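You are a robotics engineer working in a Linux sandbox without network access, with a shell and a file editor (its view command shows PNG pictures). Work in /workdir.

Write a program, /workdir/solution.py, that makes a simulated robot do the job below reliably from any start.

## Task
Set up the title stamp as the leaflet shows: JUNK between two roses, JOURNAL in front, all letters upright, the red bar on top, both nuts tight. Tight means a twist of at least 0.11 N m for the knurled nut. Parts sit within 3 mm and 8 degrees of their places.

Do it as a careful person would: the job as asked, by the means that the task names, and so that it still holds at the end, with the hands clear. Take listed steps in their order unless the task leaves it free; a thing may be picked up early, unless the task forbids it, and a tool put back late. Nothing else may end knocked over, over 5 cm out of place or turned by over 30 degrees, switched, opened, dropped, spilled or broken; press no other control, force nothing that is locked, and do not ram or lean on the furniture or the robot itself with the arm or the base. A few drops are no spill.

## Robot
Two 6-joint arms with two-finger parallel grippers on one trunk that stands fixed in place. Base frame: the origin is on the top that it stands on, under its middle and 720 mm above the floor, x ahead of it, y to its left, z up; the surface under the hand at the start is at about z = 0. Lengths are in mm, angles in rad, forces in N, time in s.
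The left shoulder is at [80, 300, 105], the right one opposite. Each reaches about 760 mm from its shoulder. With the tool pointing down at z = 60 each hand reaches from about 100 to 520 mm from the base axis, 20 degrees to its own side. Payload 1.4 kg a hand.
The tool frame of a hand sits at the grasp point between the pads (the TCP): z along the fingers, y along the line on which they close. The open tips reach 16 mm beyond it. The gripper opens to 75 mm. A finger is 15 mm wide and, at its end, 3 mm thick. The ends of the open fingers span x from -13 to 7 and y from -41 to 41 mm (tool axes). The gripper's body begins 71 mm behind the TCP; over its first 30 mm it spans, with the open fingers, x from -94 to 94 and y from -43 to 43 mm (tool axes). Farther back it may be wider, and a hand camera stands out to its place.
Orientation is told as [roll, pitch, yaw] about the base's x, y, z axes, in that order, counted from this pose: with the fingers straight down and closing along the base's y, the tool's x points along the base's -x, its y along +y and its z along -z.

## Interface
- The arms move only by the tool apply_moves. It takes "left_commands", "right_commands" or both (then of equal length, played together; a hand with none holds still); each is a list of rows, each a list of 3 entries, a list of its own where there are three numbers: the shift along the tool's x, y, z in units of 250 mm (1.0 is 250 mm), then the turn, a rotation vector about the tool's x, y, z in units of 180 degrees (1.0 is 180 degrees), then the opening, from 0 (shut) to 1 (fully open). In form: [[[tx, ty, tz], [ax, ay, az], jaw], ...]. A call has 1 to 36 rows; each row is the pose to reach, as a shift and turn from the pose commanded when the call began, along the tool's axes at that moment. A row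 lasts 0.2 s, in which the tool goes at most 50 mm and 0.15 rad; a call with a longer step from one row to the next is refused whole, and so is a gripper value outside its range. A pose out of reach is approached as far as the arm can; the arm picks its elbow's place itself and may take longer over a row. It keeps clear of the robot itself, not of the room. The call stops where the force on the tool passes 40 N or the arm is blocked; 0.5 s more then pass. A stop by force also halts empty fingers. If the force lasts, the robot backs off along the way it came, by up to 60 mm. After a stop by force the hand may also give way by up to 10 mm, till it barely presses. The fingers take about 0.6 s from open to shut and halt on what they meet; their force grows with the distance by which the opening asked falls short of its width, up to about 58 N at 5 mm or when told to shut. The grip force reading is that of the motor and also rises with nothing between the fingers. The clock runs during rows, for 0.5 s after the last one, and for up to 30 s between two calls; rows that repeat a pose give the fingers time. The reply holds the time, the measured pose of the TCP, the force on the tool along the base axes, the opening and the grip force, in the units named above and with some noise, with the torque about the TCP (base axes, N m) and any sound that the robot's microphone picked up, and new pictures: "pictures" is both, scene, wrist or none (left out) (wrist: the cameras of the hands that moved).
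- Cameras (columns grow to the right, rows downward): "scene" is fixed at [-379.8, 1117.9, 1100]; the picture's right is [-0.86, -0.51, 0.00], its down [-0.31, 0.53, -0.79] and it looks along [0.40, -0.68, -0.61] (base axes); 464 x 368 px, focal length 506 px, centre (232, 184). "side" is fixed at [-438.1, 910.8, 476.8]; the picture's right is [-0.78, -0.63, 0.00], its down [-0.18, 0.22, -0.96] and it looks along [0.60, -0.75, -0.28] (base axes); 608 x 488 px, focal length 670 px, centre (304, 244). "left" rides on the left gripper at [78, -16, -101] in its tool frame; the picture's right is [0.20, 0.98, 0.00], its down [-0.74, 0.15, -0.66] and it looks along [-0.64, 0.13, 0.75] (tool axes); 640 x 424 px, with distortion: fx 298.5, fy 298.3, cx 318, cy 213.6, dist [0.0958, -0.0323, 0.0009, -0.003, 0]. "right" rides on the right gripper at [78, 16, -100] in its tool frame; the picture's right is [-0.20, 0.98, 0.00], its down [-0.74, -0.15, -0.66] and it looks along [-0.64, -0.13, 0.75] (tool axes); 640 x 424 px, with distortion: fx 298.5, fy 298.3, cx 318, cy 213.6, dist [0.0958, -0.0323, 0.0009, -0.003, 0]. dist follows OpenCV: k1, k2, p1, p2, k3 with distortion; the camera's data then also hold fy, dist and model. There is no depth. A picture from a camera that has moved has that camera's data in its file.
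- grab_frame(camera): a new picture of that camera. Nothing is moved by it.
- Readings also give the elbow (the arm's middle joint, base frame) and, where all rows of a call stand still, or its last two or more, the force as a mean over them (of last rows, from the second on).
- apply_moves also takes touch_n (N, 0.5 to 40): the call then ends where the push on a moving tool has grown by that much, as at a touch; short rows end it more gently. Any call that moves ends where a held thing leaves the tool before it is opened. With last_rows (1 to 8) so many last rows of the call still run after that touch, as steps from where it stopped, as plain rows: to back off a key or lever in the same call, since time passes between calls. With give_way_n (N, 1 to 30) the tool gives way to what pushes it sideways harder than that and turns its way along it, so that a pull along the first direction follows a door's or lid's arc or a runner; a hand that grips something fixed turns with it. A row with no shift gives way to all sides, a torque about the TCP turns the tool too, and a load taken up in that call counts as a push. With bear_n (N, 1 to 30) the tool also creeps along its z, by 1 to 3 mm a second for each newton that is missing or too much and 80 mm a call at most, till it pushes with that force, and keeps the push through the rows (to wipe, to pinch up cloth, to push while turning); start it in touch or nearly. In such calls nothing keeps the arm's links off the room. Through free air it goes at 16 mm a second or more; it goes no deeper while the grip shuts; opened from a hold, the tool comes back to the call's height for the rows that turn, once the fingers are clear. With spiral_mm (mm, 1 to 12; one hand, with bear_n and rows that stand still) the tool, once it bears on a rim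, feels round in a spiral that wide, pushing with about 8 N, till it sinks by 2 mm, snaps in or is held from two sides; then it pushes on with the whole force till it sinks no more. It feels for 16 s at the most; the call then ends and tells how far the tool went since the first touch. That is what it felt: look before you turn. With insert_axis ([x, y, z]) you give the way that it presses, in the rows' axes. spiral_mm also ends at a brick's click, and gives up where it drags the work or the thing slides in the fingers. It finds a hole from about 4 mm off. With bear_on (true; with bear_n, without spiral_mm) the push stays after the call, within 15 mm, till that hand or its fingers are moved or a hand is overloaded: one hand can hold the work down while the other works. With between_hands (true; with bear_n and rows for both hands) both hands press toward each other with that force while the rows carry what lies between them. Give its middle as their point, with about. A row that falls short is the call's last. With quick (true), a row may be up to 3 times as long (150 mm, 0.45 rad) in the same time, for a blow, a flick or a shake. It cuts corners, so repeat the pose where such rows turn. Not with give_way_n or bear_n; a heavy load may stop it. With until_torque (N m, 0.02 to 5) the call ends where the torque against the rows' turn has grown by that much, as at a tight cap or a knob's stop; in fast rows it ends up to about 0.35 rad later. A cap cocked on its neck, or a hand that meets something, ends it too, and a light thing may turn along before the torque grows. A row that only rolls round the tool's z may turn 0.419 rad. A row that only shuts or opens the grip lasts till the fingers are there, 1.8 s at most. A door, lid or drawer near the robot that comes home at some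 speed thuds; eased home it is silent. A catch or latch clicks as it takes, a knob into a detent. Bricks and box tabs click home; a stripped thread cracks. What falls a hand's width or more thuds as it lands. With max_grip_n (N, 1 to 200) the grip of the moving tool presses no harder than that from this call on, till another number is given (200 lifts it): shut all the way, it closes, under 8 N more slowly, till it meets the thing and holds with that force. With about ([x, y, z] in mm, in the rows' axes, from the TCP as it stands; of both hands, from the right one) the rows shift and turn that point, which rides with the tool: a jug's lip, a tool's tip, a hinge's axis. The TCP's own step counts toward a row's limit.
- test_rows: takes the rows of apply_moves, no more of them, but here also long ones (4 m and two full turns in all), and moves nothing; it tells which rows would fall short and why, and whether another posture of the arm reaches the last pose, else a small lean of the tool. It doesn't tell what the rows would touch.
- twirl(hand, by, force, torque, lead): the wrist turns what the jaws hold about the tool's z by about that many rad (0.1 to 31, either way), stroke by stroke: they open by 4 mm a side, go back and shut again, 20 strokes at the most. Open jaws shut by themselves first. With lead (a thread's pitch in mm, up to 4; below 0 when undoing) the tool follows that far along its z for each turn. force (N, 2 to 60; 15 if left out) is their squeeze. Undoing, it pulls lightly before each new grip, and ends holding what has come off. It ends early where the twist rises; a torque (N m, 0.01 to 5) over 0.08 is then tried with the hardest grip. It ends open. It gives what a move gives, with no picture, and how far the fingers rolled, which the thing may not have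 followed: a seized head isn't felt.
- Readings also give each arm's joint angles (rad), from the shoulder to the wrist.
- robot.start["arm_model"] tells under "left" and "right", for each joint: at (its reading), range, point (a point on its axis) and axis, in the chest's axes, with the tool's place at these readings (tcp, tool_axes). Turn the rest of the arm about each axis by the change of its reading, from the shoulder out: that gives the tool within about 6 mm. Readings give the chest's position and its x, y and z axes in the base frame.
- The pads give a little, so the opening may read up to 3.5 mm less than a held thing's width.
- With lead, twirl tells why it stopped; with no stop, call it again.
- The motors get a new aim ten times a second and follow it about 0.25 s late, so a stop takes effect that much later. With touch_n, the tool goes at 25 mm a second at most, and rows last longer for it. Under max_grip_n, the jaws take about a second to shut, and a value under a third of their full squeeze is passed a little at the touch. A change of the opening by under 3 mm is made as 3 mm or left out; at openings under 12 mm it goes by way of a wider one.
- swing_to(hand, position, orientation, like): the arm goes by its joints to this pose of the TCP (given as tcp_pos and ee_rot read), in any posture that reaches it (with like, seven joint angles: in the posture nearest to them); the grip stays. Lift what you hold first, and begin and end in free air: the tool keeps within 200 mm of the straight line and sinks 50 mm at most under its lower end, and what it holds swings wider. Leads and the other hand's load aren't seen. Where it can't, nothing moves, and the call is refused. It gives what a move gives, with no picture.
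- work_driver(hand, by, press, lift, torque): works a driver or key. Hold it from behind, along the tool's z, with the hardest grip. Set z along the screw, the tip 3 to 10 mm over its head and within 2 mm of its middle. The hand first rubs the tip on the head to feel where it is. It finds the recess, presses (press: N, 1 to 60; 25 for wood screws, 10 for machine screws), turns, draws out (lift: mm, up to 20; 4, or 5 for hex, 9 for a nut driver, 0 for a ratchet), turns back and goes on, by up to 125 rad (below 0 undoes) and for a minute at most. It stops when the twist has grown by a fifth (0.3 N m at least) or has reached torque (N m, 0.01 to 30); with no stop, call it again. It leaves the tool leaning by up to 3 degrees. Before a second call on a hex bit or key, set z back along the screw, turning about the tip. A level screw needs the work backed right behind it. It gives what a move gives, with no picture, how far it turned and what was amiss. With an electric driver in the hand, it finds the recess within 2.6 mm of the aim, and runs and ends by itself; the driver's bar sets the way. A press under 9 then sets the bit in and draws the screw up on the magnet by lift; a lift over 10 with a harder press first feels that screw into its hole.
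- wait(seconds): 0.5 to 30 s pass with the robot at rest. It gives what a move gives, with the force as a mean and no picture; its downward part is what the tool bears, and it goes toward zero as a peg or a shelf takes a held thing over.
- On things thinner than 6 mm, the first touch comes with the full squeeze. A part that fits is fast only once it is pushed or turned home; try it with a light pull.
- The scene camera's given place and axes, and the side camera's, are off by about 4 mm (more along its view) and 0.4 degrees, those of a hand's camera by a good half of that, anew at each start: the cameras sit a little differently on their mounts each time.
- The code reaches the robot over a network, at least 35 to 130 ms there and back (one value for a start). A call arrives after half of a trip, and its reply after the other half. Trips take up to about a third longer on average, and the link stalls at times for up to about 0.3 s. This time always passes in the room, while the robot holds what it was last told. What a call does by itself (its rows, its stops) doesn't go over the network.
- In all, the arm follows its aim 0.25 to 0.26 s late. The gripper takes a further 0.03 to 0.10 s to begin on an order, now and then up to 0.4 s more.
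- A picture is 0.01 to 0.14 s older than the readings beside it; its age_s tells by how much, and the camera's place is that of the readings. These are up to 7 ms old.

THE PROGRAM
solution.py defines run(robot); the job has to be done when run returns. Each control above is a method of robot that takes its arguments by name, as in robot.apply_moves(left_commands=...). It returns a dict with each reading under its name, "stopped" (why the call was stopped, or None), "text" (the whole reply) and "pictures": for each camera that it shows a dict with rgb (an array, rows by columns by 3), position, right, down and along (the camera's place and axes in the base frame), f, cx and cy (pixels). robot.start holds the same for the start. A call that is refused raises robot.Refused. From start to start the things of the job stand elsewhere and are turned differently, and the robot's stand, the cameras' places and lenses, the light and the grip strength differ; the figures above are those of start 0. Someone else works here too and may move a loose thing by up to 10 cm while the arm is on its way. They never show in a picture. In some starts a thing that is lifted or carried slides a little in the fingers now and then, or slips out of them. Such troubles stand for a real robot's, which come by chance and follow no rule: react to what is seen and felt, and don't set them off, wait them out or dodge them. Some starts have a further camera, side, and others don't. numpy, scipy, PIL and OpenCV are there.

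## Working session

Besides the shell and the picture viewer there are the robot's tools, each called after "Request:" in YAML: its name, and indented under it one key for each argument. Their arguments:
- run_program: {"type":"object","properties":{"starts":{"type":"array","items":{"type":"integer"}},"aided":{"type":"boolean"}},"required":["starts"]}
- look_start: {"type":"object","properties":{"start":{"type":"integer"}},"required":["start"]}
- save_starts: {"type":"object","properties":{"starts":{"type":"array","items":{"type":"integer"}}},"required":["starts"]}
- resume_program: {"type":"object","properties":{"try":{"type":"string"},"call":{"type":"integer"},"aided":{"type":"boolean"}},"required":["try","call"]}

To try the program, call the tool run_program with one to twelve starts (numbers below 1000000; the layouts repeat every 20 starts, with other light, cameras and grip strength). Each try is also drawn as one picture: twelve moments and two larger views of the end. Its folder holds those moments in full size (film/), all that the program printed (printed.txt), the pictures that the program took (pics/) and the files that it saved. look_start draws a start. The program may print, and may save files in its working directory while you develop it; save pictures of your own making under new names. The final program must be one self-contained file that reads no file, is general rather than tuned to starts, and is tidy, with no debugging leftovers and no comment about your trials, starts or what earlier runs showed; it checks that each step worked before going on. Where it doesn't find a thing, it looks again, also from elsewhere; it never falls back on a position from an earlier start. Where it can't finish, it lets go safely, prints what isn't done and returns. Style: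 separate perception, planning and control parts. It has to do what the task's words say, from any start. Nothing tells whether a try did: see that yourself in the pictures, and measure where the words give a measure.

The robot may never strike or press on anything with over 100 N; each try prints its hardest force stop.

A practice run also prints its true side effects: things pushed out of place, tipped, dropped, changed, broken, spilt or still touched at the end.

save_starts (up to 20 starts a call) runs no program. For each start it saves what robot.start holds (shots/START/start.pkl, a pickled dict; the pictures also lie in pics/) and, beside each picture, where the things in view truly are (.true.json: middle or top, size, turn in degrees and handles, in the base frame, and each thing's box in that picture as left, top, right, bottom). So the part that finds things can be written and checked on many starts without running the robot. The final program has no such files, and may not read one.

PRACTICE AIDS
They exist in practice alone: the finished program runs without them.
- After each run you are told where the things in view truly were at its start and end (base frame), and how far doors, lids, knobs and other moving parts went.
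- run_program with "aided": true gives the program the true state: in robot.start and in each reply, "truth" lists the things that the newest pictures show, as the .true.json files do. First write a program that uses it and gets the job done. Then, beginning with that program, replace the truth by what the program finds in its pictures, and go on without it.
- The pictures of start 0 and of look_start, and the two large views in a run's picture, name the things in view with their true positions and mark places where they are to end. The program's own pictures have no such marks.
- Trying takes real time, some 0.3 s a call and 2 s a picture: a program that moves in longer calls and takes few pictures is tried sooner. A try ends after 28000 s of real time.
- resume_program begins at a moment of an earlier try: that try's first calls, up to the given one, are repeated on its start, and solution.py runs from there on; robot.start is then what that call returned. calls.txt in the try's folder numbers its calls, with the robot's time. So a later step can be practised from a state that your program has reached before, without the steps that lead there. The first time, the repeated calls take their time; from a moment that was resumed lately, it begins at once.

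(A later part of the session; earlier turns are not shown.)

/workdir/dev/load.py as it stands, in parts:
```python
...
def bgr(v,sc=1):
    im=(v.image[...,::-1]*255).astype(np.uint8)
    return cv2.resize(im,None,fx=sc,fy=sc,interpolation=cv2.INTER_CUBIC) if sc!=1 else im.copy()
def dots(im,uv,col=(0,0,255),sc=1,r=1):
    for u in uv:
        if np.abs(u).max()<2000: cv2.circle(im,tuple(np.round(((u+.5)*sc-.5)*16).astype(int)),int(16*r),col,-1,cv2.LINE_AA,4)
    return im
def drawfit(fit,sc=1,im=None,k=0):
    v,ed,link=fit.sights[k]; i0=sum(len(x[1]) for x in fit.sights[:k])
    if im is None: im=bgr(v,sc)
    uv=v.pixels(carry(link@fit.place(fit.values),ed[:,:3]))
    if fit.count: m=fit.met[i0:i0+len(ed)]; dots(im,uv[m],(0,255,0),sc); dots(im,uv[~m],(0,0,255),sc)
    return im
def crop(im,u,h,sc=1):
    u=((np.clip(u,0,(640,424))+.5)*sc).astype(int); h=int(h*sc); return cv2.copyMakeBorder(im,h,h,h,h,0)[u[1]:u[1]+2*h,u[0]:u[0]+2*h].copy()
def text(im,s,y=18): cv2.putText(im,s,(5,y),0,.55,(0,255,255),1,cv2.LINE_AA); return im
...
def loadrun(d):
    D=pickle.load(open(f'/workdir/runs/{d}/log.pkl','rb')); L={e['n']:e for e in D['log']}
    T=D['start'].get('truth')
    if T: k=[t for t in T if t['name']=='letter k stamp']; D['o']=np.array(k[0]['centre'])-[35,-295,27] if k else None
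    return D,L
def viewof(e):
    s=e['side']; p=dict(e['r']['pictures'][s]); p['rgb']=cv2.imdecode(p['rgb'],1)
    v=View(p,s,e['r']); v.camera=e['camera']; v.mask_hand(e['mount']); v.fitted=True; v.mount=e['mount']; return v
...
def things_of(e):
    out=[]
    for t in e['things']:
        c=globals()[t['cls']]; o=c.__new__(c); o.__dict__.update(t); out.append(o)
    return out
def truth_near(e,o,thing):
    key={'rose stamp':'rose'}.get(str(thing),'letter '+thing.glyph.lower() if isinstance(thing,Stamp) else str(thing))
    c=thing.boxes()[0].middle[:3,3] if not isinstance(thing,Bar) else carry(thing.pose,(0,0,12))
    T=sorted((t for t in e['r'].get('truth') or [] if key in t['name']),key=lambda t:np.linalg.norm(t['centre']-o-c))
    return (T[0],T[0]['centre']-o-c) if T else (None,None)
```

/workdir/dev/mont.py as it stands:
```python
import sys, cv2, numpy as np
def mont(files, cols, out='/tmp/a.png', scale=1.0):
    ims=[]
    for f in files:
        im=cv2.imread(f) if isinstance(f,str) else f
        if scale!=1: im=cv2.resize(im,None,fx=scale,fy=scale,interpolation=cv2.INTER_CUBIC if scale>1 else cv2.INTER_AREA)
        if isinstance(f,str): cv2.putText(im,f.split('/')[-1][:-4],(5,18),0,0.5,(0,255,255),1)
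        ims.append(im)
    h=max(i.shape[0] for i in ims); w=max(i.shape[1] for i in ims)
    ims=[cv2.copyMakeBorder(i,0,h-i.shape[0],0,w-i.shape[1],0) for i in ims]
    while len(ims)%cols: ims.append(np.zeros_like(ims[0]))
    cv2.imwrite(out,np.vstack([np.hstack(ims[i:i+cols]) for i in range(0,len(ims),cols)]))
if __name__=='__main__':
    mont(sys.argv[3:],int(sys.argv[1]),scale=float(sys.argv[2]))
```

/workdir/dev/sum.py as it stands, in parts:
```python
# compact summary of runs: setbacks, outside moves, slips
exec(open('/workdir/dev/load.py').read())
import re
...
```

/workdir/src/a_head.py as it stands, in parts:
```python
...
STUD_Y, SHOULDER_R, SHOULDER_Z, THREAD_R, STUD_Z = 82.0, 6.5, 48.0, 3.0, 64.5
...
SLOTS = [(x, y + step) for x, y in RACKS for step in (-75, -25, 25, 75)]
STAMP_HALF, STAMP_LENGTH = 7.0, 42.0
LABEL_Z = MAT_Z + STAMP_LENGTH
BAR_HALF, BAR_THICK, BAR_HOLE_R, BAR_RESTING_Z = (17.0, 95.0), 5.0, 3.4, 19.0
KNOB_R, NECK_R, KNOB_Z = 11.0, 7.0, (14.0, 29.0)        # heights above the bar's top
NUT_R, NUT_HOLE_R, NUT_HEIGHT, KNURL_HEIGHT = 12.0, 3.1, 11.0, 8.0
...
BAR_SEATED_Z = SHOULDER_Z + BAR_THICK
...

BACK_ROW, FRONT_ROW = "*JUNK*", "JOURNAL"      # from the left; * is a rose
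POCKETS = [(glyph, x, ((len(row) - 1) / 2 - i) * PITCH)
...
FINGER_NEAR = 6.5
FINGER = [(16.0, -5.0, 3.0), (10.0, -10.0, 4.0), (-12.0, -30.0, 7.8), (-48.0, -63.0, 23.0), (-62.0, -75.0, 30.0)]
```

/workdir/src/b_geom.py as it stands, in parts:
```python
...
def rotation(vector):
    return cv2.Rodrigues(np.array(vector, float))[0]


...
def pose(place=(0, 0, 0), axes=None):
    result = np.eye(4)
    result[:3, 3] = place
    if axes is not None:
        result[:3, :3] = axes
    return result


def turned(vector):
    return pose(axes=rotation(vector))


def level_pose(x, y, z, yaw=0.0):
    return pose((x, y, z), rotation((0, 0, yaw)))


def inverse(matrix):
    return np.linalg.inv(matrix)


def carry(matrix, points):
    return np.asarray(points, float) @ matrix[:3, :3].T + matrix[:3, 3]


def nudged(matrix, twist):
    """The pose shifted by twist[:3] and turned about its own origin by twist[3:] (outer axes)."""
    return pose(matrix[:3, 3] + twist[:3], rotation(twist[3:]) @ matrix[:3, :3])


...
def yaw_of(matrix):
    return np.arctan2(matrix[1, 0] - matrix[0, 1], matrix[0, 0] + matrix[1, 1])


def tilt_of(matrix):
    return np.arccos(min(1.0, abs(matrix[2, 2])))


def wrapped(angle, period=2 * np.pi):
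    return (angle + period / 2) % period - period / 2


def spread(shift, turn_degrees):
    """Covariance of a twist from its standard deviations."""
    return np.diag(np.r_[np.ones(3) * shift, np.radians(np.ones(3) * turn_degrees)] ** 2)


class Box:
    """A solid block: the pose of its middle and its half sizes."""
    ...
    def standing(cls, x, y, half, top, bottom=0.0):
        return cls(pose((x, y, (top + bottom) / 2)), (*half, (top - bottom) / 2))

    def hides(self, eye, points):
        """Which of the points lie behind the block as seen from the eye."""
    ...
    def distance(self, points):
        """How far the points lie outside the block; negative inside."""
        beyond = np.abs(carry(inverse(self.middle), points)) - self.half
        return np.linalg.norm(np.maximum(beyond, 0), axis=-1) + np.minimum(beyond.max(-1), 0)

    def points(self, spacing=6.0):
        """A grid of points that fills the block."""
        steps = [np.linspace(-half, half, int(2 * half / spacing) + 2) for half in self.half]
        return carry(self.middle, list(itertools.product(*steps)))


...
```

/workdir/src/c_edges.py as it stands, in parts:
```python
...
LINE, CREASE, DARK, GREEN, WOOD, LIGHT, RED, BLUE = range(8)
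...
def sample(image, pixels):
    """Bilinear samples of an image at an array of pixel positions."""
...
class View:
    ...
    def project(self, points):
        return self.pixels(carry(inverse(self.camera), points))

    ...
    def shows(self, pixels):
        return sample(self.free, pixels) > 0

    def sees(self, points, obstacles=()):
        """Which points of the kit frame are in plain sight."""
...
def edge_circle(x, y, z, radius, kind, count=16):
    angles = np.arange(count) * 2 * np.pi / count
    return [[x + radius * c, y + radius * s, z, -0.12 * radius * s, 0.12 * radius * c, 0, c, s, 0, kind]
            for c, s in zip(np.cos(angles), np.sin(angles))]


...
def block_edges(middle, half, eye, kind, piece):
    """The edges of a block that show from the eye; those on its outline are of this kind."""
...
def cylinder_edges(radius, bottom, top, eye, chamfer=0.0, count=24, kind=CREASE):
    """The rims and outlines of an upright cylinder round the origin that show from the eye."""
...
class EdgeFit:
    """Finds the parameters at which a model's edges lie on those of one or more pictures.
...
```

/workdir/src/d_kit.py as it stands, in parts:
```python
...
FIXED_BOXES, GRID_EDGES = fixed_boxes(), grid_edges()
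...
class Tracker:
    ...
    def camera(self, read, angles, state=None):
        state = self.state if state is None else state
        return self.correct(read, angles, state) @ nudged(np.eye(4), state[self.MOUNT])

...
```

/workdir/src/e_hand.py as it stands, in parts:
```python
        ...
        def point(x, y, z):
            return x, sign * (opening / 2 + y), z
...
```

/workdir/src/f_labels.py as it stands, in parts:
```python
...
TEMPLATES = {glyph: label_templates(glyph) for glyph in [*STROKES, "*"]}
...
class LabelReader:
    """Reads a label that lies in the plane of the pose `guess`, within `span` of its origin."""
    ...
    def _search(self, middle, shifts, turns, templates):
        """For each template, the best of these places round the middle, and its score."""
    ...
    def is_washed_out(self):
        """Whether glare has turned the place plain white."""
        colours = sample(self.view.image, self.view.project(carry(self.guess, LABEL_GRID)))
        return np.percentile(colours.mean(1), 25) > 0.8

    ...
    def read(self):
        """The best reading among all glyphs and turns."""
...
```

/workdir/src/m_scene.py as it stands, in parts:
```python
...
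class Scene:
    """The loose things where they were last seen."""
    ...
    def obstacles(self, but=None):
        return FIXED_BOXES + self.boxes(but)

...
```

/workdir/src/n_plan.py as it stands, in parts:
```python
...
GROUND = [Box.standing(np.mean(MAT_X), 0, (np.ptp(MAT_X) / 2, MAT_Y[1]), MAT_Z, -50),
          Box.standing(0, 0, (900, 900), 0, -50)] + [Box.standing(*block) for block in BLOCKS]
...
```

```bash
cd /workdir; cp -r src /tmp/src_bak4; cat > src/g_things.py <<'E'
# ======================================================================================
# Perception: following the loose things
# ======================================================================================

class Thing:
    """A loose thing. Its frame is centred on its top, with z out of it.

    MIDDLE: the middle of the part that is gripped. UPRIGHT: the tilt up to which it stands as it should.
    """
    MIDDLE, UPRIGHT = (0, 0, 0), np.radians(8)

    def __init__(self, place):
        self.pose = place

    def moved_to(self, place):
        twin = copy.copy(self)
        twin.pose = place
        return twin

    def middle(self):
        return carry(self.pose, self.MIDDLE)

    def is_upright(self):
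        return tilt_of(self.pose) < self.UPRIGHT

    def squared(self, grip):
        """Its pose in the tool frame once the pads have pressed it straight between them."""
        axis = grip[:3, 2] * (1, 0, 1)
        return self._centred(grip, np.cross(grip[:3, 2], axis / np.linalg.norm(axis)))

    def _centred(self, grip, turn):
        grip = nudged(grip, np.r_[0, 0, 0, turn])
        grip[1, 3] -= carry(grip, self.MIDDLE)[1]
        return grip

    def _adopt(self, fit, count, support=0.6):
        good = fit.count >= count and fit.support >= support
        if good:
            self.pose = fit.pose
        return good

    def locate(self, view, obstacles):
        """Corrects the pose from a picture; False if the thing isn't about where it was."""
        return self._adopt(fit_lying([view], self, spread(0.8, 1.5), obstacles), 12, 0.45)


class Stamp(Thing):
    """Its x points to the letter's top. The glyph is None while the label hasn't been read."""
    MIDDLE = (0, 0, -STAMP_LENGTH / 2)

    def __init__(self, place, glyph=None):
        super().__init__(place)
        self.glyph = glyph

    def __str__(self):
        return {None: "stamp", "*": "rose stamp"}.get(self.glyph, f"stamp {self.glyph}")

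    def boxes(self):
        return [Box(self.pose @ pose(self.MIDDLE), (STAMP_HALF, STAMP_HALF, STAMP_LENGTH / 2))]

    @staticmethod
    def edges(eye):
        """The edges that show from a point of its own frame."""
        half = (STAMP_LENGTH - RUBBER_THICK) / 2
        return block_edges((0, 0, -half), (STAMP_HALF, STAMP_HALF, half), eye, CREASE, 3.0)

    def squared(self, grip):
        across = np.abs(grip[1, :3]).argmax()
        return self._centred(grip, np.cross(grip[:3, across] * np.sign(grip[1, across]), (0, 1, 0)))

    def locate(self, view, obstacles):
        if self.glyph is None:
            return super().locate(view, obstacles)
        reader = LabelReader(view, self.pose, 5)
        label = reader.follow(self.glyph)
        if label.score > max(0.55, reader.read().score - 0.1):
            self.pose = label.pose
            self._adopt(fit_lying([view], self, spread((0.3, 0.3, 0.01), (0.01, 0.01, 6)), obstacles), 10)
            return True
        prior = spread((1, 1, 0.01), (0.01, 0.01, 1))
        return reader.is_washed_out() and self._adopt(fit_lying([view], self, prior, obstacles), 18)

    def follow(self, view, tool, obstacles):
        """Corrects the pose if the picture shows that the stamp has slid along itself in the fingers."""
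        if self.glyph is None:
            return
        label = LabelReader(view, self.pose, 7).follow(self.glyph)
        eye = view.camera[:3, 3]
        (slide, _), gap = nearest_approach(self.pose[:3, 3], self.pose[:3, 2], eye, label.pose[:3, 3] - eye)
        if label.score > 0.6 and gap < 1.5 and abs(slide) > 1.2:
            self.pose = self.pose @ pose((0, 0, slide))


class Bar(Thing):
    """Its frame is centred on the plate's top, with y along it."""
    MIDDLE, UPRIGHT = (0, 0, np.mean(KNOB_Z)), np.radians(30)

    def __str__(self):
        return "pressure bar"

    def boxes(self):
        return [Box(self.pose @ pose((0, 0, -BAR_THICK / 2)), (*BAR_HALF, BAR_THICK / 2)),
                Box(self.pose @ pose((0, 0, KNOB_Z[1] / 2)), (KNOB_R, KNOB_R, KNOB_Z[1] / 2))]

    @staticmethod
    def edges(eye):
        middle, half = (0, 0, -BAR_THICK / 2), (*BAR_HALF, BAR_THICK / 2)
        face = 0 if eye[2] > 0 else -BAR_THICK
        holes = [row for y in (STUD_Y, -STUD_Y) for row in edge_circle(0, y, face, BAR_HOLE_R, CREASE, 10)]
        plate = np.concatenate([block_edges(middle, half, eye, RED, 7.0), holes])
        knob = cylinder_edges(KNOB_R, *KNOB_Z, eye, 1.4)
        in_front = Box.standing(0, 0, (KNOB_R, KNOB_R), KNOB_Z[1])
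        return np.concatenate([plate[~in_front.hides(eye, plate[:, :3])],
                               knob[~Box(pose(middle), half).hides(eye, knob[:, :3])]])

    def locate(self, view, obstacles):
        return self._adopt(fit_lying([view], self, spread(2.5, (1.5, 4, 1.2)), obstacles), 45)

    def follow(self, view, tool, obstacles):
        """Corrects the pose for how the bar has slid or swung in the fingers."""
        prior = spread((0.7, 0.1, 2), (0.3, 4, 3))
        self._adopt(fit_held(view, tool, self, prior, obstacles), 35)


class Nut(Thing):
    MIDDLE = (0, 0, -NUT_HEIGHT / 2)

    def __str__(self):
        return "knurled nut"

    def boxes(self):
        turns = (self.pose @ level_pose(*self.MIDDLE, yaw) for yaw in np.arange(4) * np.pi / 4)
        return [Box(middle, (0.95 * NUT_R, 0.4 * NUT_R, NUT_HEIGHT / 2)) for middle in turns]

    def turned_over(self):
        """The pose that looks the same, with the other face on top."""
        return self.pose @ pose((0, 0, -NUT_HEIGHT)) @ turned((0, np.pi, 0))

    @staticmethod
    def edges(eye):
        faces = [z for z, sign in ((0, 1), (-NUT_HEIGHT, -1)) if (eye[2] - z) * sign > 0]
        holes = [edge_circle(0, 0, z, NUT_HOLE_R, DARK, 14) for z in faces]
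        return np.concatenate([cylinder_edges(NUT_R, -NUT_HEIGHT, 0, eye, 0.8, 32)] + holes)

    def locate(self, view, obstacles):
        if not self.is_upright():
            return super().locate(view, obstacles)
        return self._adopt(fit_lying([view], self, spread((2, 2, 0.01), 0.01), obstacles), 20, 0.55)

    def follow(self, view, tool, obstacles):
        """Corrects the pose if the picture shows that the nut has slid along its axis in the fingers."""
        fit = fit_held(view, tool, self, spread((0.2, 0.2, 3), 0.5), obstacles)
        slide = (inverse(self.pose) @ fit.pose)[2, 3]
        if fit.count >= 20 and fit.support > 0.5 and abs(slide) > 1.8:
            self.pose = self.pose @ pose((0, 0, slide))


class Stud(Thing):
    """The threaded end of one of the holder's studs. Its frame lies on the table, like the holder's."""

    @staticmethod
    def edges(eye):
        return cylinder_edges(THREAD_R, BAR_SEATED_Z, STUD_Z, eye, 0.6, 14)

    def locate(self, view, obstacles):
        fit = fit_lying([view], self, spread((0.8, 0.8, 0.001), 0.001), obstacles)
        return self._adopt(fit, 18)


def fit_thing(views, thing, pivot, prior, visible):
    """Fits a thing's pose to the pictures, moving it about the pose `pivot` and along its axes.

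    visible(view, points) tells which points of the kit frame can be seen. The fit's `pose` is the result.
    """
    sights, arm = [], inverse(pivot) @ thing.pose
    for view in views:
        edges = thing.edges(carry(inverse(thing.pose), view.camera[:3, 3]))
        sights.append((view, edges[visible(view, carry(thing.pose, edges[:, :3]))], inverse(view.camera) @ pivot))
    fit = EdgeFit(sights, lambda x: nudged(np.eye(4), x) @ arm, prior)
    fit.pose = pivot @ fit.place(fit.values)
    return fit


def fit_lying(views, thing, prior, obstacles):
    """Fits the pose of a thing that isn't held; the prior is in its own axes."""
    return fit_thing(views, thing, thing.pose @ pose(thing.MIDDLE), prior,
                     lambda view, points: view.sees(points, obstacles))


def fit_held(view, tool, thing, prior, obstacles):
    """Fits the pose of the thing between the fingers; the prior is in the tool's axes."""
    heights, far, thick = np.transpose(FINGER[::-1])

    def visible(_, points):
        eye = view.camera[:3, 3]
        rays = points[:, None] + np.linspace(0.005, 0.6, 60)[:, None] * (eye - points)[:, None]
        x, y, z = np.moveaxis(carry(inverse(tool), rays), -1, 0)
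        y = np.abs(y) - view.opening / 2 - 0.5
        in_finger = ((z < heights[-1]) & (x < FINGER_NEAR) & (x > np.interp(z, heights, far))
                     & (y > 0) & (y < np.interp(z, heights, thick)))
        seen = ~in_finger.any(1)
        for box in obstacles:
            seen &= ~Box(box.middle, box.half + 0.7).hides(eye, points)
        return seen

    unmasked = copy.copy(view)
    unmasked.free = np.ones_like(view.free)
    return fit_thing([unmasked], thing, tool @ pose((0, 0, 10)), prior, visible)


E
python3 - <<'E'
p='/workdir/src/b_geom.py'; s=open(p).read()
s=s.replace("    return np.arccos(min(1.0, abs(matrix[2, 2])))","    return np.arccos(np.clip(matrix[2, 2], -1, 1))")
s=s.replace('''def spread(shift''','''def nearest_approach(point, direction, other_point, other_direction):
    """How far along each of two lines they come nearest, in their directions' lengths, and the gap there."""
    directions = np.c_[direction, -np.asarray(other_direction)]
    steps = np.linalg.lstsq(directions, other_point - point, rcond=None)[0]
    return steps, np.linalg.norm(point + directions @ steps - other_point)


def spread(shift''')
open(p,'w').write(s)
p='/workdir/src/a_head.py'; s=open(p).read()
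s=s.replace("STAMP_HALF, STAMP_LENGTH = 7.0, 42.0","STAMP_HALF, STAMP_LENGTH, RUBBER_THICK = 7.0, 42.0, 2.5")
open(p,'w').write(s)
p='/workdir/dev/load.py'; s=open(p).read()
s=s.replace("o=c.__new__(c); o.__dict__.update(t)","o=c.__new__(c); o.__dict__.update(t)")
open(p,'w').write(s)
E
cat > /tmp/c6.py <<'E'
# stamp locate: position and yaw against truth, for stamps in racks/pockets near the hand
exec(open('/workdir/dev/load.py').read())
R=[]
for s in (5,7,9,10,11,15,16,17):
    D,L=loadrun(f'014_start{s}')
    for n,e in L.items():
        if e.get('camera') is None or n<9 or e.get('load') or n%2: continue
        T=things_of(e); st=[t for t in T if isinstance(t,Stamp) and np.linalg.norm(t.pose[:2,3]-e['tool'][:2,3])<6 and e['r'][e['side']+'_width']>17]
        if not st: continue
        t=st[0]; v=viewof(e); sc=Scene(); sc.things=T; tr,d=truth_near(e,D['o'],t)
        if tr is None or np.abs(d).max()>3: continue
        lab=LabelReader(v,t.pose,5).follow(t.glyph)
        if lab.score<.55: continue
        g=t.moved_to(lab.pose); fit=fit_lying([v],g,spread((0.3,0.3,0.01),(0.01,0.01,6)),sc.obstacles(t))
        c=np.array(tr['centre'])-D['o']; y=np.radians(tr['yaw'])
        f=lambda P:[*(P[:2,3]-c[:2]),np.degrees(wrapped(yaw_of(P)-y,np.pi/2))]
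        R.append([t.glyph=='O',abs(c[1])>100,e['tool'][2,3],*f(lab.pose),*f(fit.pose),fit.count,fit.support])
R=np.array(R,float)
for name,m in (('O',R[:,0]==1),('others',R[:,0]==0),('rack low',(R[:,1]==1)&(R[:,2]<62)),('rack high',(R[:,1]==1)&(R[:,2]>=62)),('pocket',R[:,1]==0)):
    r=R[m]; print(name,len(r),'label rms',np.sqrt((r[:,3:6]**2).mean(0)),'max',np.abs(r[:,5]).max().round(1),'edge rms',np.sqrt((r[:,6:9]**2).mean(0)),'max',np.abs(r[:,8]).max().round(1),'cnt',np.percentile(r[:,9],[0,10,50]),'sup',np.percentile(r[:,10],[0,10,50]))
E
python3 /tmp/c6.py
```

```text
O 26 label rms [0.39 0.55 0.85] max 2.2 edge rms [0.45 0.41 2.61] max 5.2 cnt [30.  32.5 40.5] sup [0.65 0.68 0.82]
others 176 label rms [0.27 0.42 0.54] max 1.7 edge rms [0.38 0.45 2.95] max 11.4 cnt [19. 27. 35.] sup [0.55 0.65 0.78]
rack low 67 label rms [0.15 0.26 0.65] max 1.7 edge rms [0.27 0.28 2.55] max 6.3 cnt [27. 31. 35.] sup [0.55 0.63 0.71]
rack high 51 label rms [0.1  0.22 0.42] max 0.9 edge rms [0.28 0.21 3.88] max 11.4 cnt [27. 30. 37.] sup [0.55 0.61 0.76]
pocket 84 label rms [0.42 0.62 0.63] max 2.2 edge rms [0.51 0.63 2.45] max 7.9 cnt [19. 24. 35.] sup [0.58 0.72 0.85]
```

```bash
cd /workdir; cat > /tmp/c7.py <<'E'
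exec(open('/workdir/dev/load.py').read())
ims=[]
for s in (7,10,11,17,5,9):
    D,L=loadrun(f'014_start{s}'); last=None; out=[]
    for n,e in L.items():
        if 'things' not in e: continue
        O=[t for t in things_of(e) if getattr(t,'glyph',0)=='O']
        if not O or O[0].held or abs(O[0].pose[1,3])<100: continue
        y=round(np.degrees(yaw_of(O[0].pose)))
        if y!=last:
            tr,d=truth_near(e,D['o'],O[0]); m=n-1
            while L[m].get('camera') is None: m-=1
            v=viewof(L[m]); out.append(f"#{m}:{y}")
            if s in (7,17) and len(ims)<12:
                r=LabelReader(v,O[0].pose,2); sc=[r._search(0,(-1,-.5,0,.5,1),[np.radians(a)],TEMPLATES['O'][:1])[1][0] for a in range(-30,31,10)]
                out.append(str(np.round(sc,2))); ims.append(text(crop(bgr(v,4),v.project(O[0].pose[:3,3]),30,4),f'{s} #{m} {y}'))
        last=y
    print(s,[t['yaw'] for t in D['start']['truth'] if t['name']=='letter o stamp'],*out)
mont(ims,6)
E
python3 /tmp/c7.py | cut -c1-420
```

```text
7 [-90.0] #9:-1 [0.88 0.88 0.94 0.97 0.95 0.9  0.87] #130:1 [0.88 0.9  0.95 0.98 0.94 0.9  0.88] #131:0 [0.84 0.85 0.9  0.93 0.91 0.87 0.84] #132:2 [0.85 0.87 0.93 0.95 0.92 0.87 0.84] #133:3 [0.84 0.88 0.92 0.94 0.9  0.86 0.85] #134:0 [0.84 0.87 0.92 0.95 0.91 0.86 0.85]
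10 [-90.0] #9:-1 #133:0 #134:1
11 [-90.0] #9:-1 #103:1 #109:2 #121:-1 #150:0 #151:1
17 [-90.0] #9:-2 [0.87 0.89 0.93 0.95 0.94 0.89 0.86] #105:-1 [0.87 0.89 0.94 0.97 0.94 0.9  0.88] #106:1 [0.83 0.86 0.92 0.96 0.92 0.86 0.83] #107:0 [0.82 0.82 0.88 0.92 0.89 0.83 0.79] #108:1 [0.81 0.84 0.89 0.92 0.88 0.83 0.81]
5 [-90.0] #9:2 #110:0 #111:-1 #112:0 #113:-1
9 [-90.0] #9:1 #108:0 #109:1 #110:0
```

```bash
cd /workdir; cat > /tmp/c8.py <<'E'
exec(open('/workdir/dev/load.py').read())
ims=[]
for s,a in ((7,133),(10,134),(17,107),(11,150)):
    D,L=loadrun(f'014_start{s}'); out=[]
    for n in range(a,a+8):
        e=L[n]; O=[t for t in things_of(e) if getattr(t,'glyph',0)=='O'][0]; tr,d=truth_near(e,D['o'],O)
        out.append(f"#{n} {np.degrees(yaw_of(O.pose)):.0f}/{tr['yaw']+90 if tr else None} w{e['r'][e['side']+'_width']}")
        if e.get('camera') is not None and e['r'][e['side']+'_width']<15 and not O.held: 
            v=viewof(e); ims.append(text(crop(bgr(v,4),v.project(O.pose[:3,3]),30,4),f'{s} #{n}'))
            r=LabelReader(v,O.pose,2); out.append(str(np.round([r._search(0,(-1,-.5,0,.5,1),[np.radians(a)],TEMPLATES['O'][:1])[1][0] for a in range(-30,31,10)],2)))
    print(s,*out)
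mont(ims,6)
E
python3 /tmp/c8.py | cut -c1-420
```

```text
7 #133 2/0.0 w30.2 #134 3/0.0 w30.2 #135 0/3.0 w13.2 [0.84 0.84 0.83 0.82 0.85 0.84 0.82] #136 -16/4.0 w13.2 #137 -0/19.0 w13.2 #138 1/20.0 w13.2 #139 0/20.0 w13.2 #140 0/20.0 w13.2
10 #134 0/0.0 w30.1 #135 1/0.0 w13.3 [0.74 0.74 0.73 0.73 0.74 0.72 0.69] #136 -24/0.0 w13.3 #137 -0/23.0 w13.3 #138 0/24.0 w13.3 #139 0/24.0 w13.3 #140 0/24.0 w13.3 #141 -0/24.0 w13.3
17 #107 1/0.0 w30.2 #108 -0/0.0 w30.2 #109 1/0.0 w13.2 [0.83 0.83 0.82 0.84 0.85 0.84 0.81] #110 -23/0.0 w13.2 #111 -0/22.0 w13.2 #112 0/23.0 w13.2 #113 0/23.0 w13.2 #114 0/23.0 w13.2
11 #150 -1/0.0 w30.2 #151 0/0.0 w30.2 #152 1/0.0 w13.3 [0.84 0.85 0.85 0.85 0.87 0.84 0.81] #153 -15/0.0 w13.3 #154 -1/14.0 w13.3 #155 0/15.0 w13.3 #156 0/15.0 w13.3 #157 0/15.0 w13.3
```

```bash
cd /workdir; python3 - <<'E'
p='/workdir/src/g_things.py'; s=open(p).read()
s=s.replace("""            self._adopt(fit_lying([view], self, spread((0.3, 0.3, 0.01), (0.01, 0.01, 6)), obstacles), 10)
""","")
open(p,'w').write(s)
E
cat > /tmp/c9.py <<'E'
exec(open('/workdir/dev/load.py').read())
S=[];N=[];B=[];ims=[]
for s in (5,7,9,10,11,15,16,17):
    D,L=loadrun(f'014_start{s}')
    for n,e in L.items():
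        if e.get('camera') is None or not e.get('load'): continue
        T=things_of(e); t=[t for t in T if t.held][0]; tr,d=truth_near(e,D['o'],t)
        if tr is None or np.abs(d).max()>12: continue
        if isinstance(t,Stamp) and n%3: continue
        v=viewof(e); sc=Scene(); sc.things=T; t.pose=e['tool']@t.squared(e['grip'])
        if isinstance(t,Stamp):
            label=LabelReader(v,t.pose,7).follow(t.glyph); eye=v.camera[:3,3]
            (slide,_),gap=nearest_approach(t.pose[:3,3],t.pose[:3,2],eye,label.pose[:3,3]-eye); S.append((s,n,label.score,slide,gap,d[2]))
        elif isinstance(t,Nut):
            fit=fit_held(v,e['tool'],t,spread((0.2,0.2,3),0.5),sc.obstacles(t)); N.append((s,n,fit.count,fit.support,(inverse(t.pose)@fit.pose)[2,3],d[2]))
            if len(N)%30==1 and len(ims)<12: ims.append(text(crop(drawfit(fit,3),v.project(t.middle()),48,3),f'{s} #{n} {N[-1][4]:.1f} {d[2]:.1f}'))
        else:
            fit=fit_held(v,e['tool'],t,spread((0.7,0.1,2),(0.3,4,3)),sc.obstacles(t))
            f=lambda P:[*(carry(P,(0,0,12))-tr['centre']+D['o']),np.degrees(wrapped(yaw_of(P)-np.radians(tr['yaw']),np.pi/2)),np.degrees(tilt_of(P))-tr['tilt']]
            B.append((s,n,fit.count,fit.support,*f(t.pose),*f(fit.pose)))
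S,N,B=map(np.array,(S,N,B))
q=[0,2,10,50,90,98,100]
print('stamp score',np.percentile(S[:,2],q),'gap',np.percentile(S[:,4],q)); m=np.abs(S[:,5])<1.2; print('  still',np.percentile(S[m,3],q),'slid err',np.percentile((S[:,3]-S[:,5])[~m],q),(~m).sum())
print('nut cnt',np.percentile(N[:,2],q),'sup',np.percentile(N[:,3],q)); m=np.abs(N[:,5])<1.2; print('  still',np.percentile(N[m,4],q),'slid err',np.percentile((N[:,4]-N[:,5])[~m],q),(~m).sum())
print('bar cnt',np.percentile(B[:,2],q),'sup',np.percentile(B[:,3],q)); print('  before rms',np.sqrt((B[:,4:9]**2).mean(0)),'max',np.abs(B[:,4:9]).max(0)); print('  after',np.sqrt((B[:,9:]**2).mean(0)),np.abs(B[:,9:]).max(0),B[:,9:].mean(0))
mont(ims,6)
E
python3 /tmp/c9.py
```

```text
stamp score [0.64 0.71 0.79 0.89 0.94 0.97 0.98] gap [0.   0.   0.04 0.15 0.29 0.35 0.44]
  still [-1.34 -0.2  -0.04  0.06  0.25  0.43  1.01] slid err [-1.96 -1.9  -1.66  0.15  0.28  0.47  0.51] 10
nut cnt [18.  21.  23.  40.  48.6 52.  54. ] sup [0.32 0.37 0.4  0.7  0.82 0.89 0.91]
  still [-0.4  -0.29 -0.06  0.38  0.85  0.94  1.35] slid err [-2.46 -2.44 -1.73 -0.52  2.97  6.26  9.5 ] 102
bar cnt [ 82.   89.6 102.  112.  117.  120.2 121. ] sup [0.59 0.67 0.74 0.77 0.81 0.83 0.83]
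  before rms [0.38 0.31 0.62 0.95 1.74] max [0.9  0.73 1.67 2.42 6.84]
  after [0.38 0.38 0.51 0.32 0.57] [0.83 0.87 1.11 1.83 1.08] [ 0.23 -0.2  -0.34  0.07  0.32]
```

View /tmp/a.png

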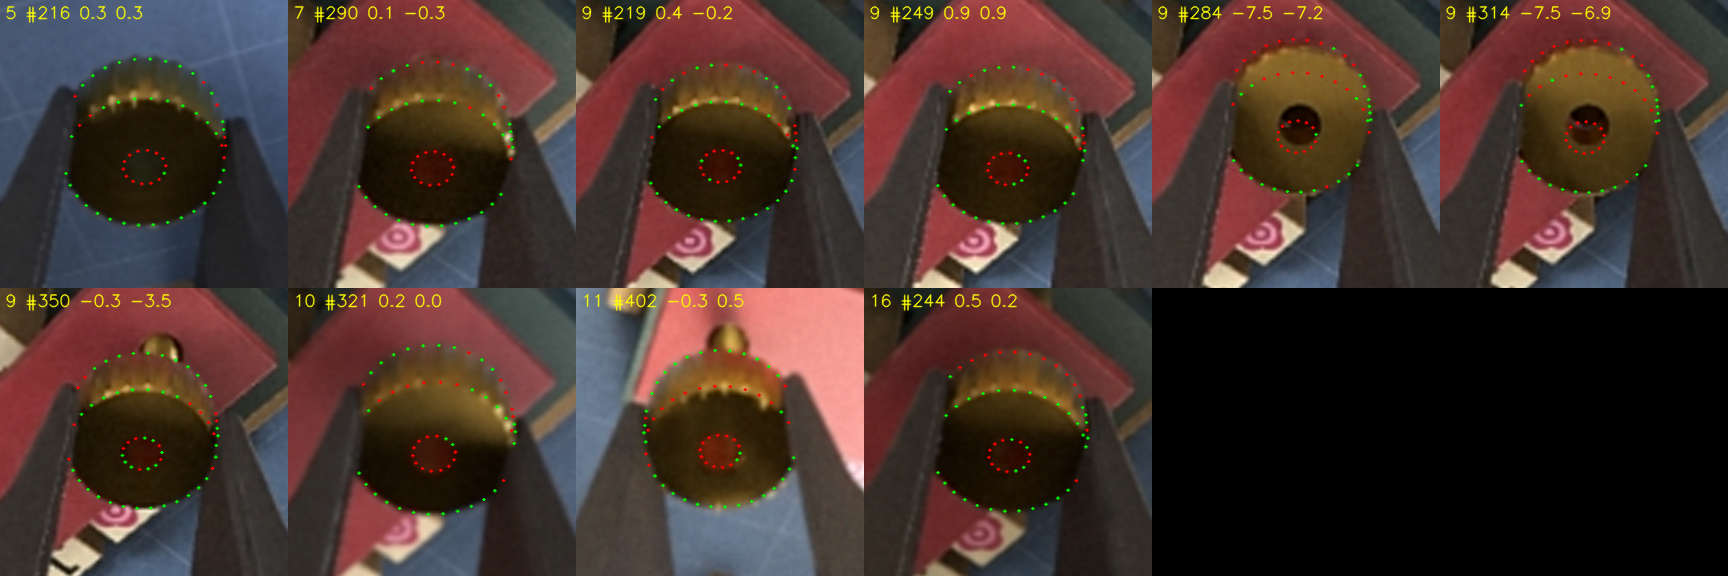

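```bash
cd /workdir; python3 - <<'E'
p='/workdir/src/g_things.py'; s=open(p).read()
old=s[s.index('        """Corrects the pose if the picture shows that the nut has slid along its axis'):s.index('class Stud')]
new='''        """Corrects the pose if the picture shows that the nut has slid or swung in the fingers."""
        fit = fit_held(view, tool, self, spread((0.2, 0.2, 3), (0.5, 7, 0.5)), obstacles)
        if abs(fit.values[2]) > 1.8 or abs(fit.values[4]) > np.radians(8):
            self._adopt(fit, 22, 0.45)


'''
s=s.replace(old,new)
open(p,'w').write(s)
E
cat > src/h_find.py <<'E'
# ======================================================================================
# Perception: finding the loose things
# ======================================================================================

def red_cue(colours):
    """How much each pixel looks like the bar's paint or a stamp's rubber, from 0 to 1."""
    red, green, blue = np.moveaxis(np.log(colours + 0.03), -1, 0)
    return np.clip((red - 1.5 * green + 0.5 * blue - 0.2) / 0.3, 0, 1)


def brass_cue(colours):
    return np.clip((np.log((colours[..., 1] + 0.03) / (colours[..., 2] + 0.03)) - 0.5) / 0.25, 0, 1)


def wood_cue(colours):
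    warmth = np.log((colours[..., 0] + 0.03) / (colours[..., 2] + 0.03))
    return np.clip((warmth + 0.15) / 0.25, 0, 1) * (1 - red_cue(colours))


def cue_at(views, cue, points, obstacles):
    """The mean of a cue at each point over the views that show it; 0.5 where none does."""
    seen = np.array([view.sees(points, obstacles) for view in views])
    values = np.array([cue(sample(view.image, view.project(points))) for view in views])
    return ((seen * values).sum(0) + 0.05) / (seen.sum(0) + 0.1)


def find_spots(views, cue, blur, known):
    """The points, best first, at which the cue shows in several views, outside the known boxes."""
    centre = np.mean([carry(view.camera, (0, -60, 200)) for view in views], axis=0)
    steps = np.arange(-170, 171, 2.5)
    grid = np.stack(np.meshgrid(centre[0] + steps, centre[1] + steps, np.arange(4.0, 66, 3), indexing="ij"), -1)
    votes = []
    for view in views:
        image = cue(view.image) * view.free
        for box in known:
            corners = view.project(Box(box.middle, box.half + 1).points(np.inf))
            cv2.fillConvexPoly(image, cv2.convexHull(np.round(corners).astype(np.int32)), 0)
        pixels = view.project(grid)
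        votes.append(sample(cv2.GaussianBlur(image, (0, 0), blur), pixels) * view.shows(pixels))
    agreed = np.sum(votes, axis=0) - np.max(votes, axis=0)
    peaks = (agreed == ndimage.maximum_filter(agreed, (7, 7, 9))) & (agreed > 0.12)
    return [point for point in grid[peaks][np.argsort(-agreed[peaks])] if point[0] < EASEL_X]


def leaning_poses(place, tilts, count, rolls=(0,)):
    """Poses at a place with z tilted by these angles, each way round; y is level where the roll is 0."""
    return [pose(place, rotation((0, 0, yaw)) @ rotation((0, tilt, 0)) @ rotation((0, 0, roll)))
            for tilt in np.radians(tilts) for roll in np.radians(rolls)
            for yaw in np.linspace(0, 2 * np.pi, 1 + int(count * np.sin(tilt)), endpoint=False)]


def depth_in(points, obstacles):
    """How deep each of the points lies in an obstacle; negative where it is free."""
    return -np.min([box.distance(points) for box in obstacles], axis=0)


def best_fit(views, guesses, prior, obstacles, merit):
    """Fits each guess of a thing to the views, and refines the one with the best fit and merit."""
    def fitted(thing, covariance):
        fit = fit_lying(views, thing, covariance, obstacles)
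        thing = thing.moved_to(fit.pose)
        inside = depth_in(np.concatenate([box.points() for box in thing.boxes()]), obstacles + GROUND).max()
        return fit.support * merit(thing) - 0.05 * max(0, abs(inside) - 1) - 3 / (fit.count + 1), thing

    fits = sorted((fitted(guess, prior) for guess in guesses), key=lambda entry: -entry[0])
    return max((fitted(thing, prior / 5) for _, thing in fits[:4]), key=lambda entry: entry[0], default=(0, None))


def find_fallen_stamp(views, foot, obstacles):
    """The stamp whose red rubber shows near this point, or None."""
    axis = np.array([(x, y, z) for z in np.linspace(-34, -4, 6) for x, y in ((3, 3), (3, -3), (-3, 3), (-3, -3))])
    places = [place @ pose((0, 0, STAMP_LENGTH - 1)) for place in
              leaning_poses(foot - (0, 0, 2), (10, 30, 50, 70, 90, 110), 23, (0, 30, -30))]
    points = np.array([carry(place, axis) for place in places])
    costs = (0.15 * np.maximum(0, depth_in(points, obstacles + GROUND).max(1) - 1)
             - cue_at(views, wood_cue, points, obstacles).mean(1)
             + [0.05 * abs(place[2, 2]) + 0.2 * abs(place[2, 1]) for place in places])

    def merit(stamp):
        rubber = [(x, y, 1 - STAMP_LENGTH) for x, y in ((5, 0), (-5, 0), (0, 5), (0, -5))]
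        redness = cue_at(views, red_cue, carry(stamp.pose, rubber), obstacles).max()
        return cue_at(views, wood_cue, carry(stamp.pose, axis), obstacles).mean() * min(1.0, 0.6 + redness)

    guesses = [Stamp(places[i]) for i in np.argsort(costs)[:36]]
    score, stamp = best_fit(views, guesses, spread(2.5, (7, 7, 10)), obstacles, merit)
    return score, stamp


def find_tilted_nut(views, middle, obstacles):
    """The nut whose brass shows near this point, or None."""
    body = [(8 * np.cos(angle), 8 * np.sin(angle), -NUT_HEIGHT / 2) for angle in np.arange(8) * np.pi / 4]

    def merit(nut):
        return min(1.0, 0.5 + cue_at(views, brass_cue, carry(nut.pose, body), obstacles).mean())

    guesses = [Nut(place @ pose(-np.array(Nut.MIDDLE))) for place in leaning_poses(middle, (0, 28, 56, 84), 13)]
    score, nut = best_fit(views, guesses, spread(3, (9, 9, 0.01)), obstacles, merit)
    return score, nut


E
python3 - <<'E'
p='/workdir/src/a_head.py'; s=open(p).read()
s=s.replace("BACK_ROW, FRONT_ROW =","EASEL_X = 180.0             # the leaflet stands behind this\n\nBACK_ROW, FRONT_ROW =")
open(p,'w').write(s)
p='/workdir/src/b_geom.py'; s=open(p).read()
print(s.count('int(2 * half / spacing) + 2'))
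E
cat > /tmp/d1.py <<'E'
exec(open('/workdir/dev/load.py').read())
cases=pickle.load(open('/tmp/drops.pkl','rb')); ims=[]
sel=[int(a) for a in sys.argv[1:]] or range(len(cases))
for i in sel:
    c=cases[i]
    if 'bar' in c['name']: continue
    V=[viewof(e) for e in c['E']][:3]; sc=Scene(); sc.things=things_of(c['E'][0]); t0=time.time()
    st='stamp' in c['name']
    spots=find_spots(V,red_cue,2,sc.boxes()) if st else find_spots(V,brass_cue,6,sc.boxes()+FIXED_BOXES[-4:])
    res=[(find_fallen_stamp if st else find_tilted_nut)(V,p,sc.obstacles()) for p in spots[:3]]
    s=f"{i} {c['name'][-3:]} t{c['tilt']} z{c['c'][2]:.0f} n{len(spots)}"
    for sco,t in res:
        d=t.middle()-c['c']; ok=np.linalg.norm(d)<3
        s+=f" | {sco:.2f} "+(f"OK {np.linalg.norm(d):.1f} t{np.degrees(tilt_of(t.pose)):.0f}" if ok else f"d{np.linalg.norm(d):.0f}")
    print(s,f'{time.time()-t0:.0f}s',flush=True)
    if len(sys.argv)>1:
        for k,v in enumerate(V):
            im=bgr(v,3)
            for sco,t in res[:2]: drawfit(fit_lying(V,t,spread(.01,.01),sc.obstacles()),3,im,k)
            dots(im,[v.project(p) for p in spots[:3]],(255,255,0),3,3)
            ims.append(text(crop(im,v.project(c['c']),45,3),s[:22]))
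if ims: mont(ims,6)
E
python3 /tmp/d1.py > /tmp/d1.txt 2>&1; cat /tmp/d1.txt | cut -c1-110
```

```text
1
0 p J t90 z29 n4 | -0.46 d135 | 0.12 d166 | 0.06 d133 4s
1 p J t0 z27 n0 0s
2 p O t90 z22 n3 | 0.61 OK 1.4 t82 | 0.60 d46 | 0.77 d48 4s
3 p N t90 z7 n2 | 0.83 d145 | 0.05 d285 3s
4 p L t90 z13 n2 | 0.92 d102 | 0.89 OK 0.4 t90 3s
6 nut t0 z12 n1 | 0.84 OK 0.8 t4 1s
7 nut t0 z12 n9 | 0.93 OK 0.5 t2 | 0.33 d114 | 0.11 d78 3s
8 amp t123 z25 n3 | -0.44 d122 | 0.75 OK 1.2 t123 | 0.13 d81 5s
9 p N t107 z20 n1 | 0.78 d152 1s
10 p O t90 z13 n3 | 0.71 OK 0.4 t92 | 0.61 d218 | 0.61 d218 4s
11 p N t115 z21 n3 | 0.75 OK 0.6 t114 | 0.61 d64 | 0.61 d64 4s
13 nut t0 z12 n1 | 0.67 OK 0.6 t0 1s
14 nut t30 z16 n1 | 0.85 OK 0.4 t28 1s
15 amp t90 z29 n2 | 0.81 OK 0.7 t90 | 0.23 d148 3s
16 p J t90 z22 n2 | 0.83 d166 | 0.73 OK 0.8 t90 3s
17 p U t0 z43 n1 | 0.86 d38 2s
18 p N t89 z25 n2 | 0.84 OK 1.2 t89 | 0.82 d219 3s
19 p K t90 z13 n2 | 0.85 OK 1.0 t90 | 0.71 d151 3s
20 amp t90 z29 n2 | 0.78 OK 0.5 t91 | 0.88 d64 3s
21 p J t90 z13 n4 | 0.85 OK 0.6 t92 | 0.91 d65 | 0.26 d32 4s
22 p R t90 z13 n6 | 0.70 d121 | 0.69 d48 | 0.69 d48 4s
23 p A t90 z13 n4 | 0.77 OK 2.3 t84 | 0.88 d156 | 0.85 d197 3s
25 nut t0 z12 n9 | 0.86 OK 0.6 t1 | -1.34 d118 | 0.11 d40 3s
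26 amp t90 z22 n2 | 0.74 OK 0.4 t90 | 0.79 d39 3s
27 p U t0 z27 n2 | 0.77 d134 | 0.77 d134 2s
28 p N t90 z13 n2 | 0.24 d230 | 0.15 d178 3s
29 p A t90 z29 n2 | 0.88 OK 0.7 t89 | 0.32 d8 3s
30 p L t0 z27 n2 | 0.81 d51 | 0.79 d26 3s
32 nut t0 z12 n1 | 0.87 OK 0.6 t1 1s
33 nut t180 z12 n10 | 0.89 OK 0.7 t2 | 0.88 OK 0.7 t2 | 0.28 d101 3s
34 amp t90 z13 n1 | 0.92 OK 0.4 t88 2s
35 p K t0 z27 n0 0s
36 p J t90 z22 n1 | 0.89 OK 0.4 t89 1s
37 p U t90 z13 n1 | 0.85 OK 0.5 t90 2s
38 p N t90 z22 n4 | 0.79 OK 2.0 t84 | 0.20 d121 | 0.24 d22 4s
39 p A t90 z29 n5 | 0.93 d64 | 0.77 d115 | 0.76 d115 4s
40 p L t90 z13 n3 | 0.91 d55 | 0.85 OK 0.8 t89 | 0.84 d233 4s
42 nut t0 z12 n1 | 0.63 OK 0.7 t1 1s
43 p J t0 z43 n0 0s
44 p K t90 z13 n2 | 0.78 OK 0.4 t90 | 0.80 OK 0.5 t88 3s
45 amp t63 z21 n1 | 0.72 OK 0.8 t64 2s
46 p J t90 z16 n1 | 0.76 OK 1.1 t89 2s
47 p O t90 z13 n2 | 0.82 OK 0.4 t87 | 0.74 d83 3s
48 p U t0 z27 n3 | 0.83 d40 | 0.84 d74 | 0.80 d76 4s
49 p N t0 z27 n1 | 0.85 d125 1s
50 p A t90 z29 n7 | 0.88 OK 0.5 t90 | 0.19 d21 | 0.17 d140 4s
52 nut t0 z12 n3 | 0.84 OK 0.6 t2 | 0.21 d116 | 0.11 d44 3s
53 nut t0 z12 n1 | 0.81 OK 0.5 t1 1s
54 p J t90 z29 n3 | 0.92 OK 0.7 t90 | 0.55 d5 | 0.26 d13 5s
55 p U t90 z13 n2 | 0.84 d176 | -0.05 d173 2s
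56 amp t112 z20 n1 | 0.79 OK 0.7 t111 2s
57 p J t0 z36 n1 | 0.78 d116 1s
58 p U t90 z13 n1 | 0.70 d4 1s
59 p A t49 z25 n2 | 0.37 d258 | 0.54 OK 2.5 t131 3s
61 nut t0 z12 n1 | 0.86 OK 0.6 t1 1s
62 nut t0 z12 n5 | 0.92 OK 0.3 t3 | 0.21 d150 | 0.18 d98 3s
63 p J t90 z13 n1 | 0.79 OK 2.4 t81 2s
64 p O t90 z22 n2 | 0.87 d89 | 0.79 OK 0.3 t91 3s
65 p U t0 z27 n4 | -0.12 d20 | 0.17 d188 | 0.17 d214 4s
66 p R t0 z43 n0 0s
67 p L t0 z36 n0 0s
69 nut t0 z12 n5 | 0.96 OK 0.5 t1 | 0.14 d92 | 0.25 d87 3s
```

```bash
cd /workdir; python3 /tmp/d1.py 0 3 9 22 28 39 55 58 59 63 >/dev/null; python3 - <<'E'
import cv2
im=cv2.imread('/tmp/a.png'); cv2.imwrite('/tmp/a.png',cv2.resize(im,None,fx=.85,fy=.85,interpolation=cv2.INTER_AREA))
import pickle,numpy as np
C=pickle.load(open('/tmp/drops.pkl','rb'))
for i in (0,3,9,22,28,39,55,58,59): print(i,C[i]['c'],C[i]['p'].round(),end='; ')
E
```

```text
0 [ 22. -28.  29.] [21. 22.]; 3 [-131.    0.    7.] [-21. -18.]; 9 [ 15. 169.  20.] [ 26. 111.]; 22 [   6. -127.   13.] [  2. -73.]; 28 [-85. 101.  13.] [-23.  44.]; 39 [-28.  72.  29.] [-22.  23.]; 55 [   7. -163.   13.] [  9. -61.]; 58 [  1. 162.  13.] [-22.  85.]; 59 [-26. 103.  25.] [-28.  35.]; 
```

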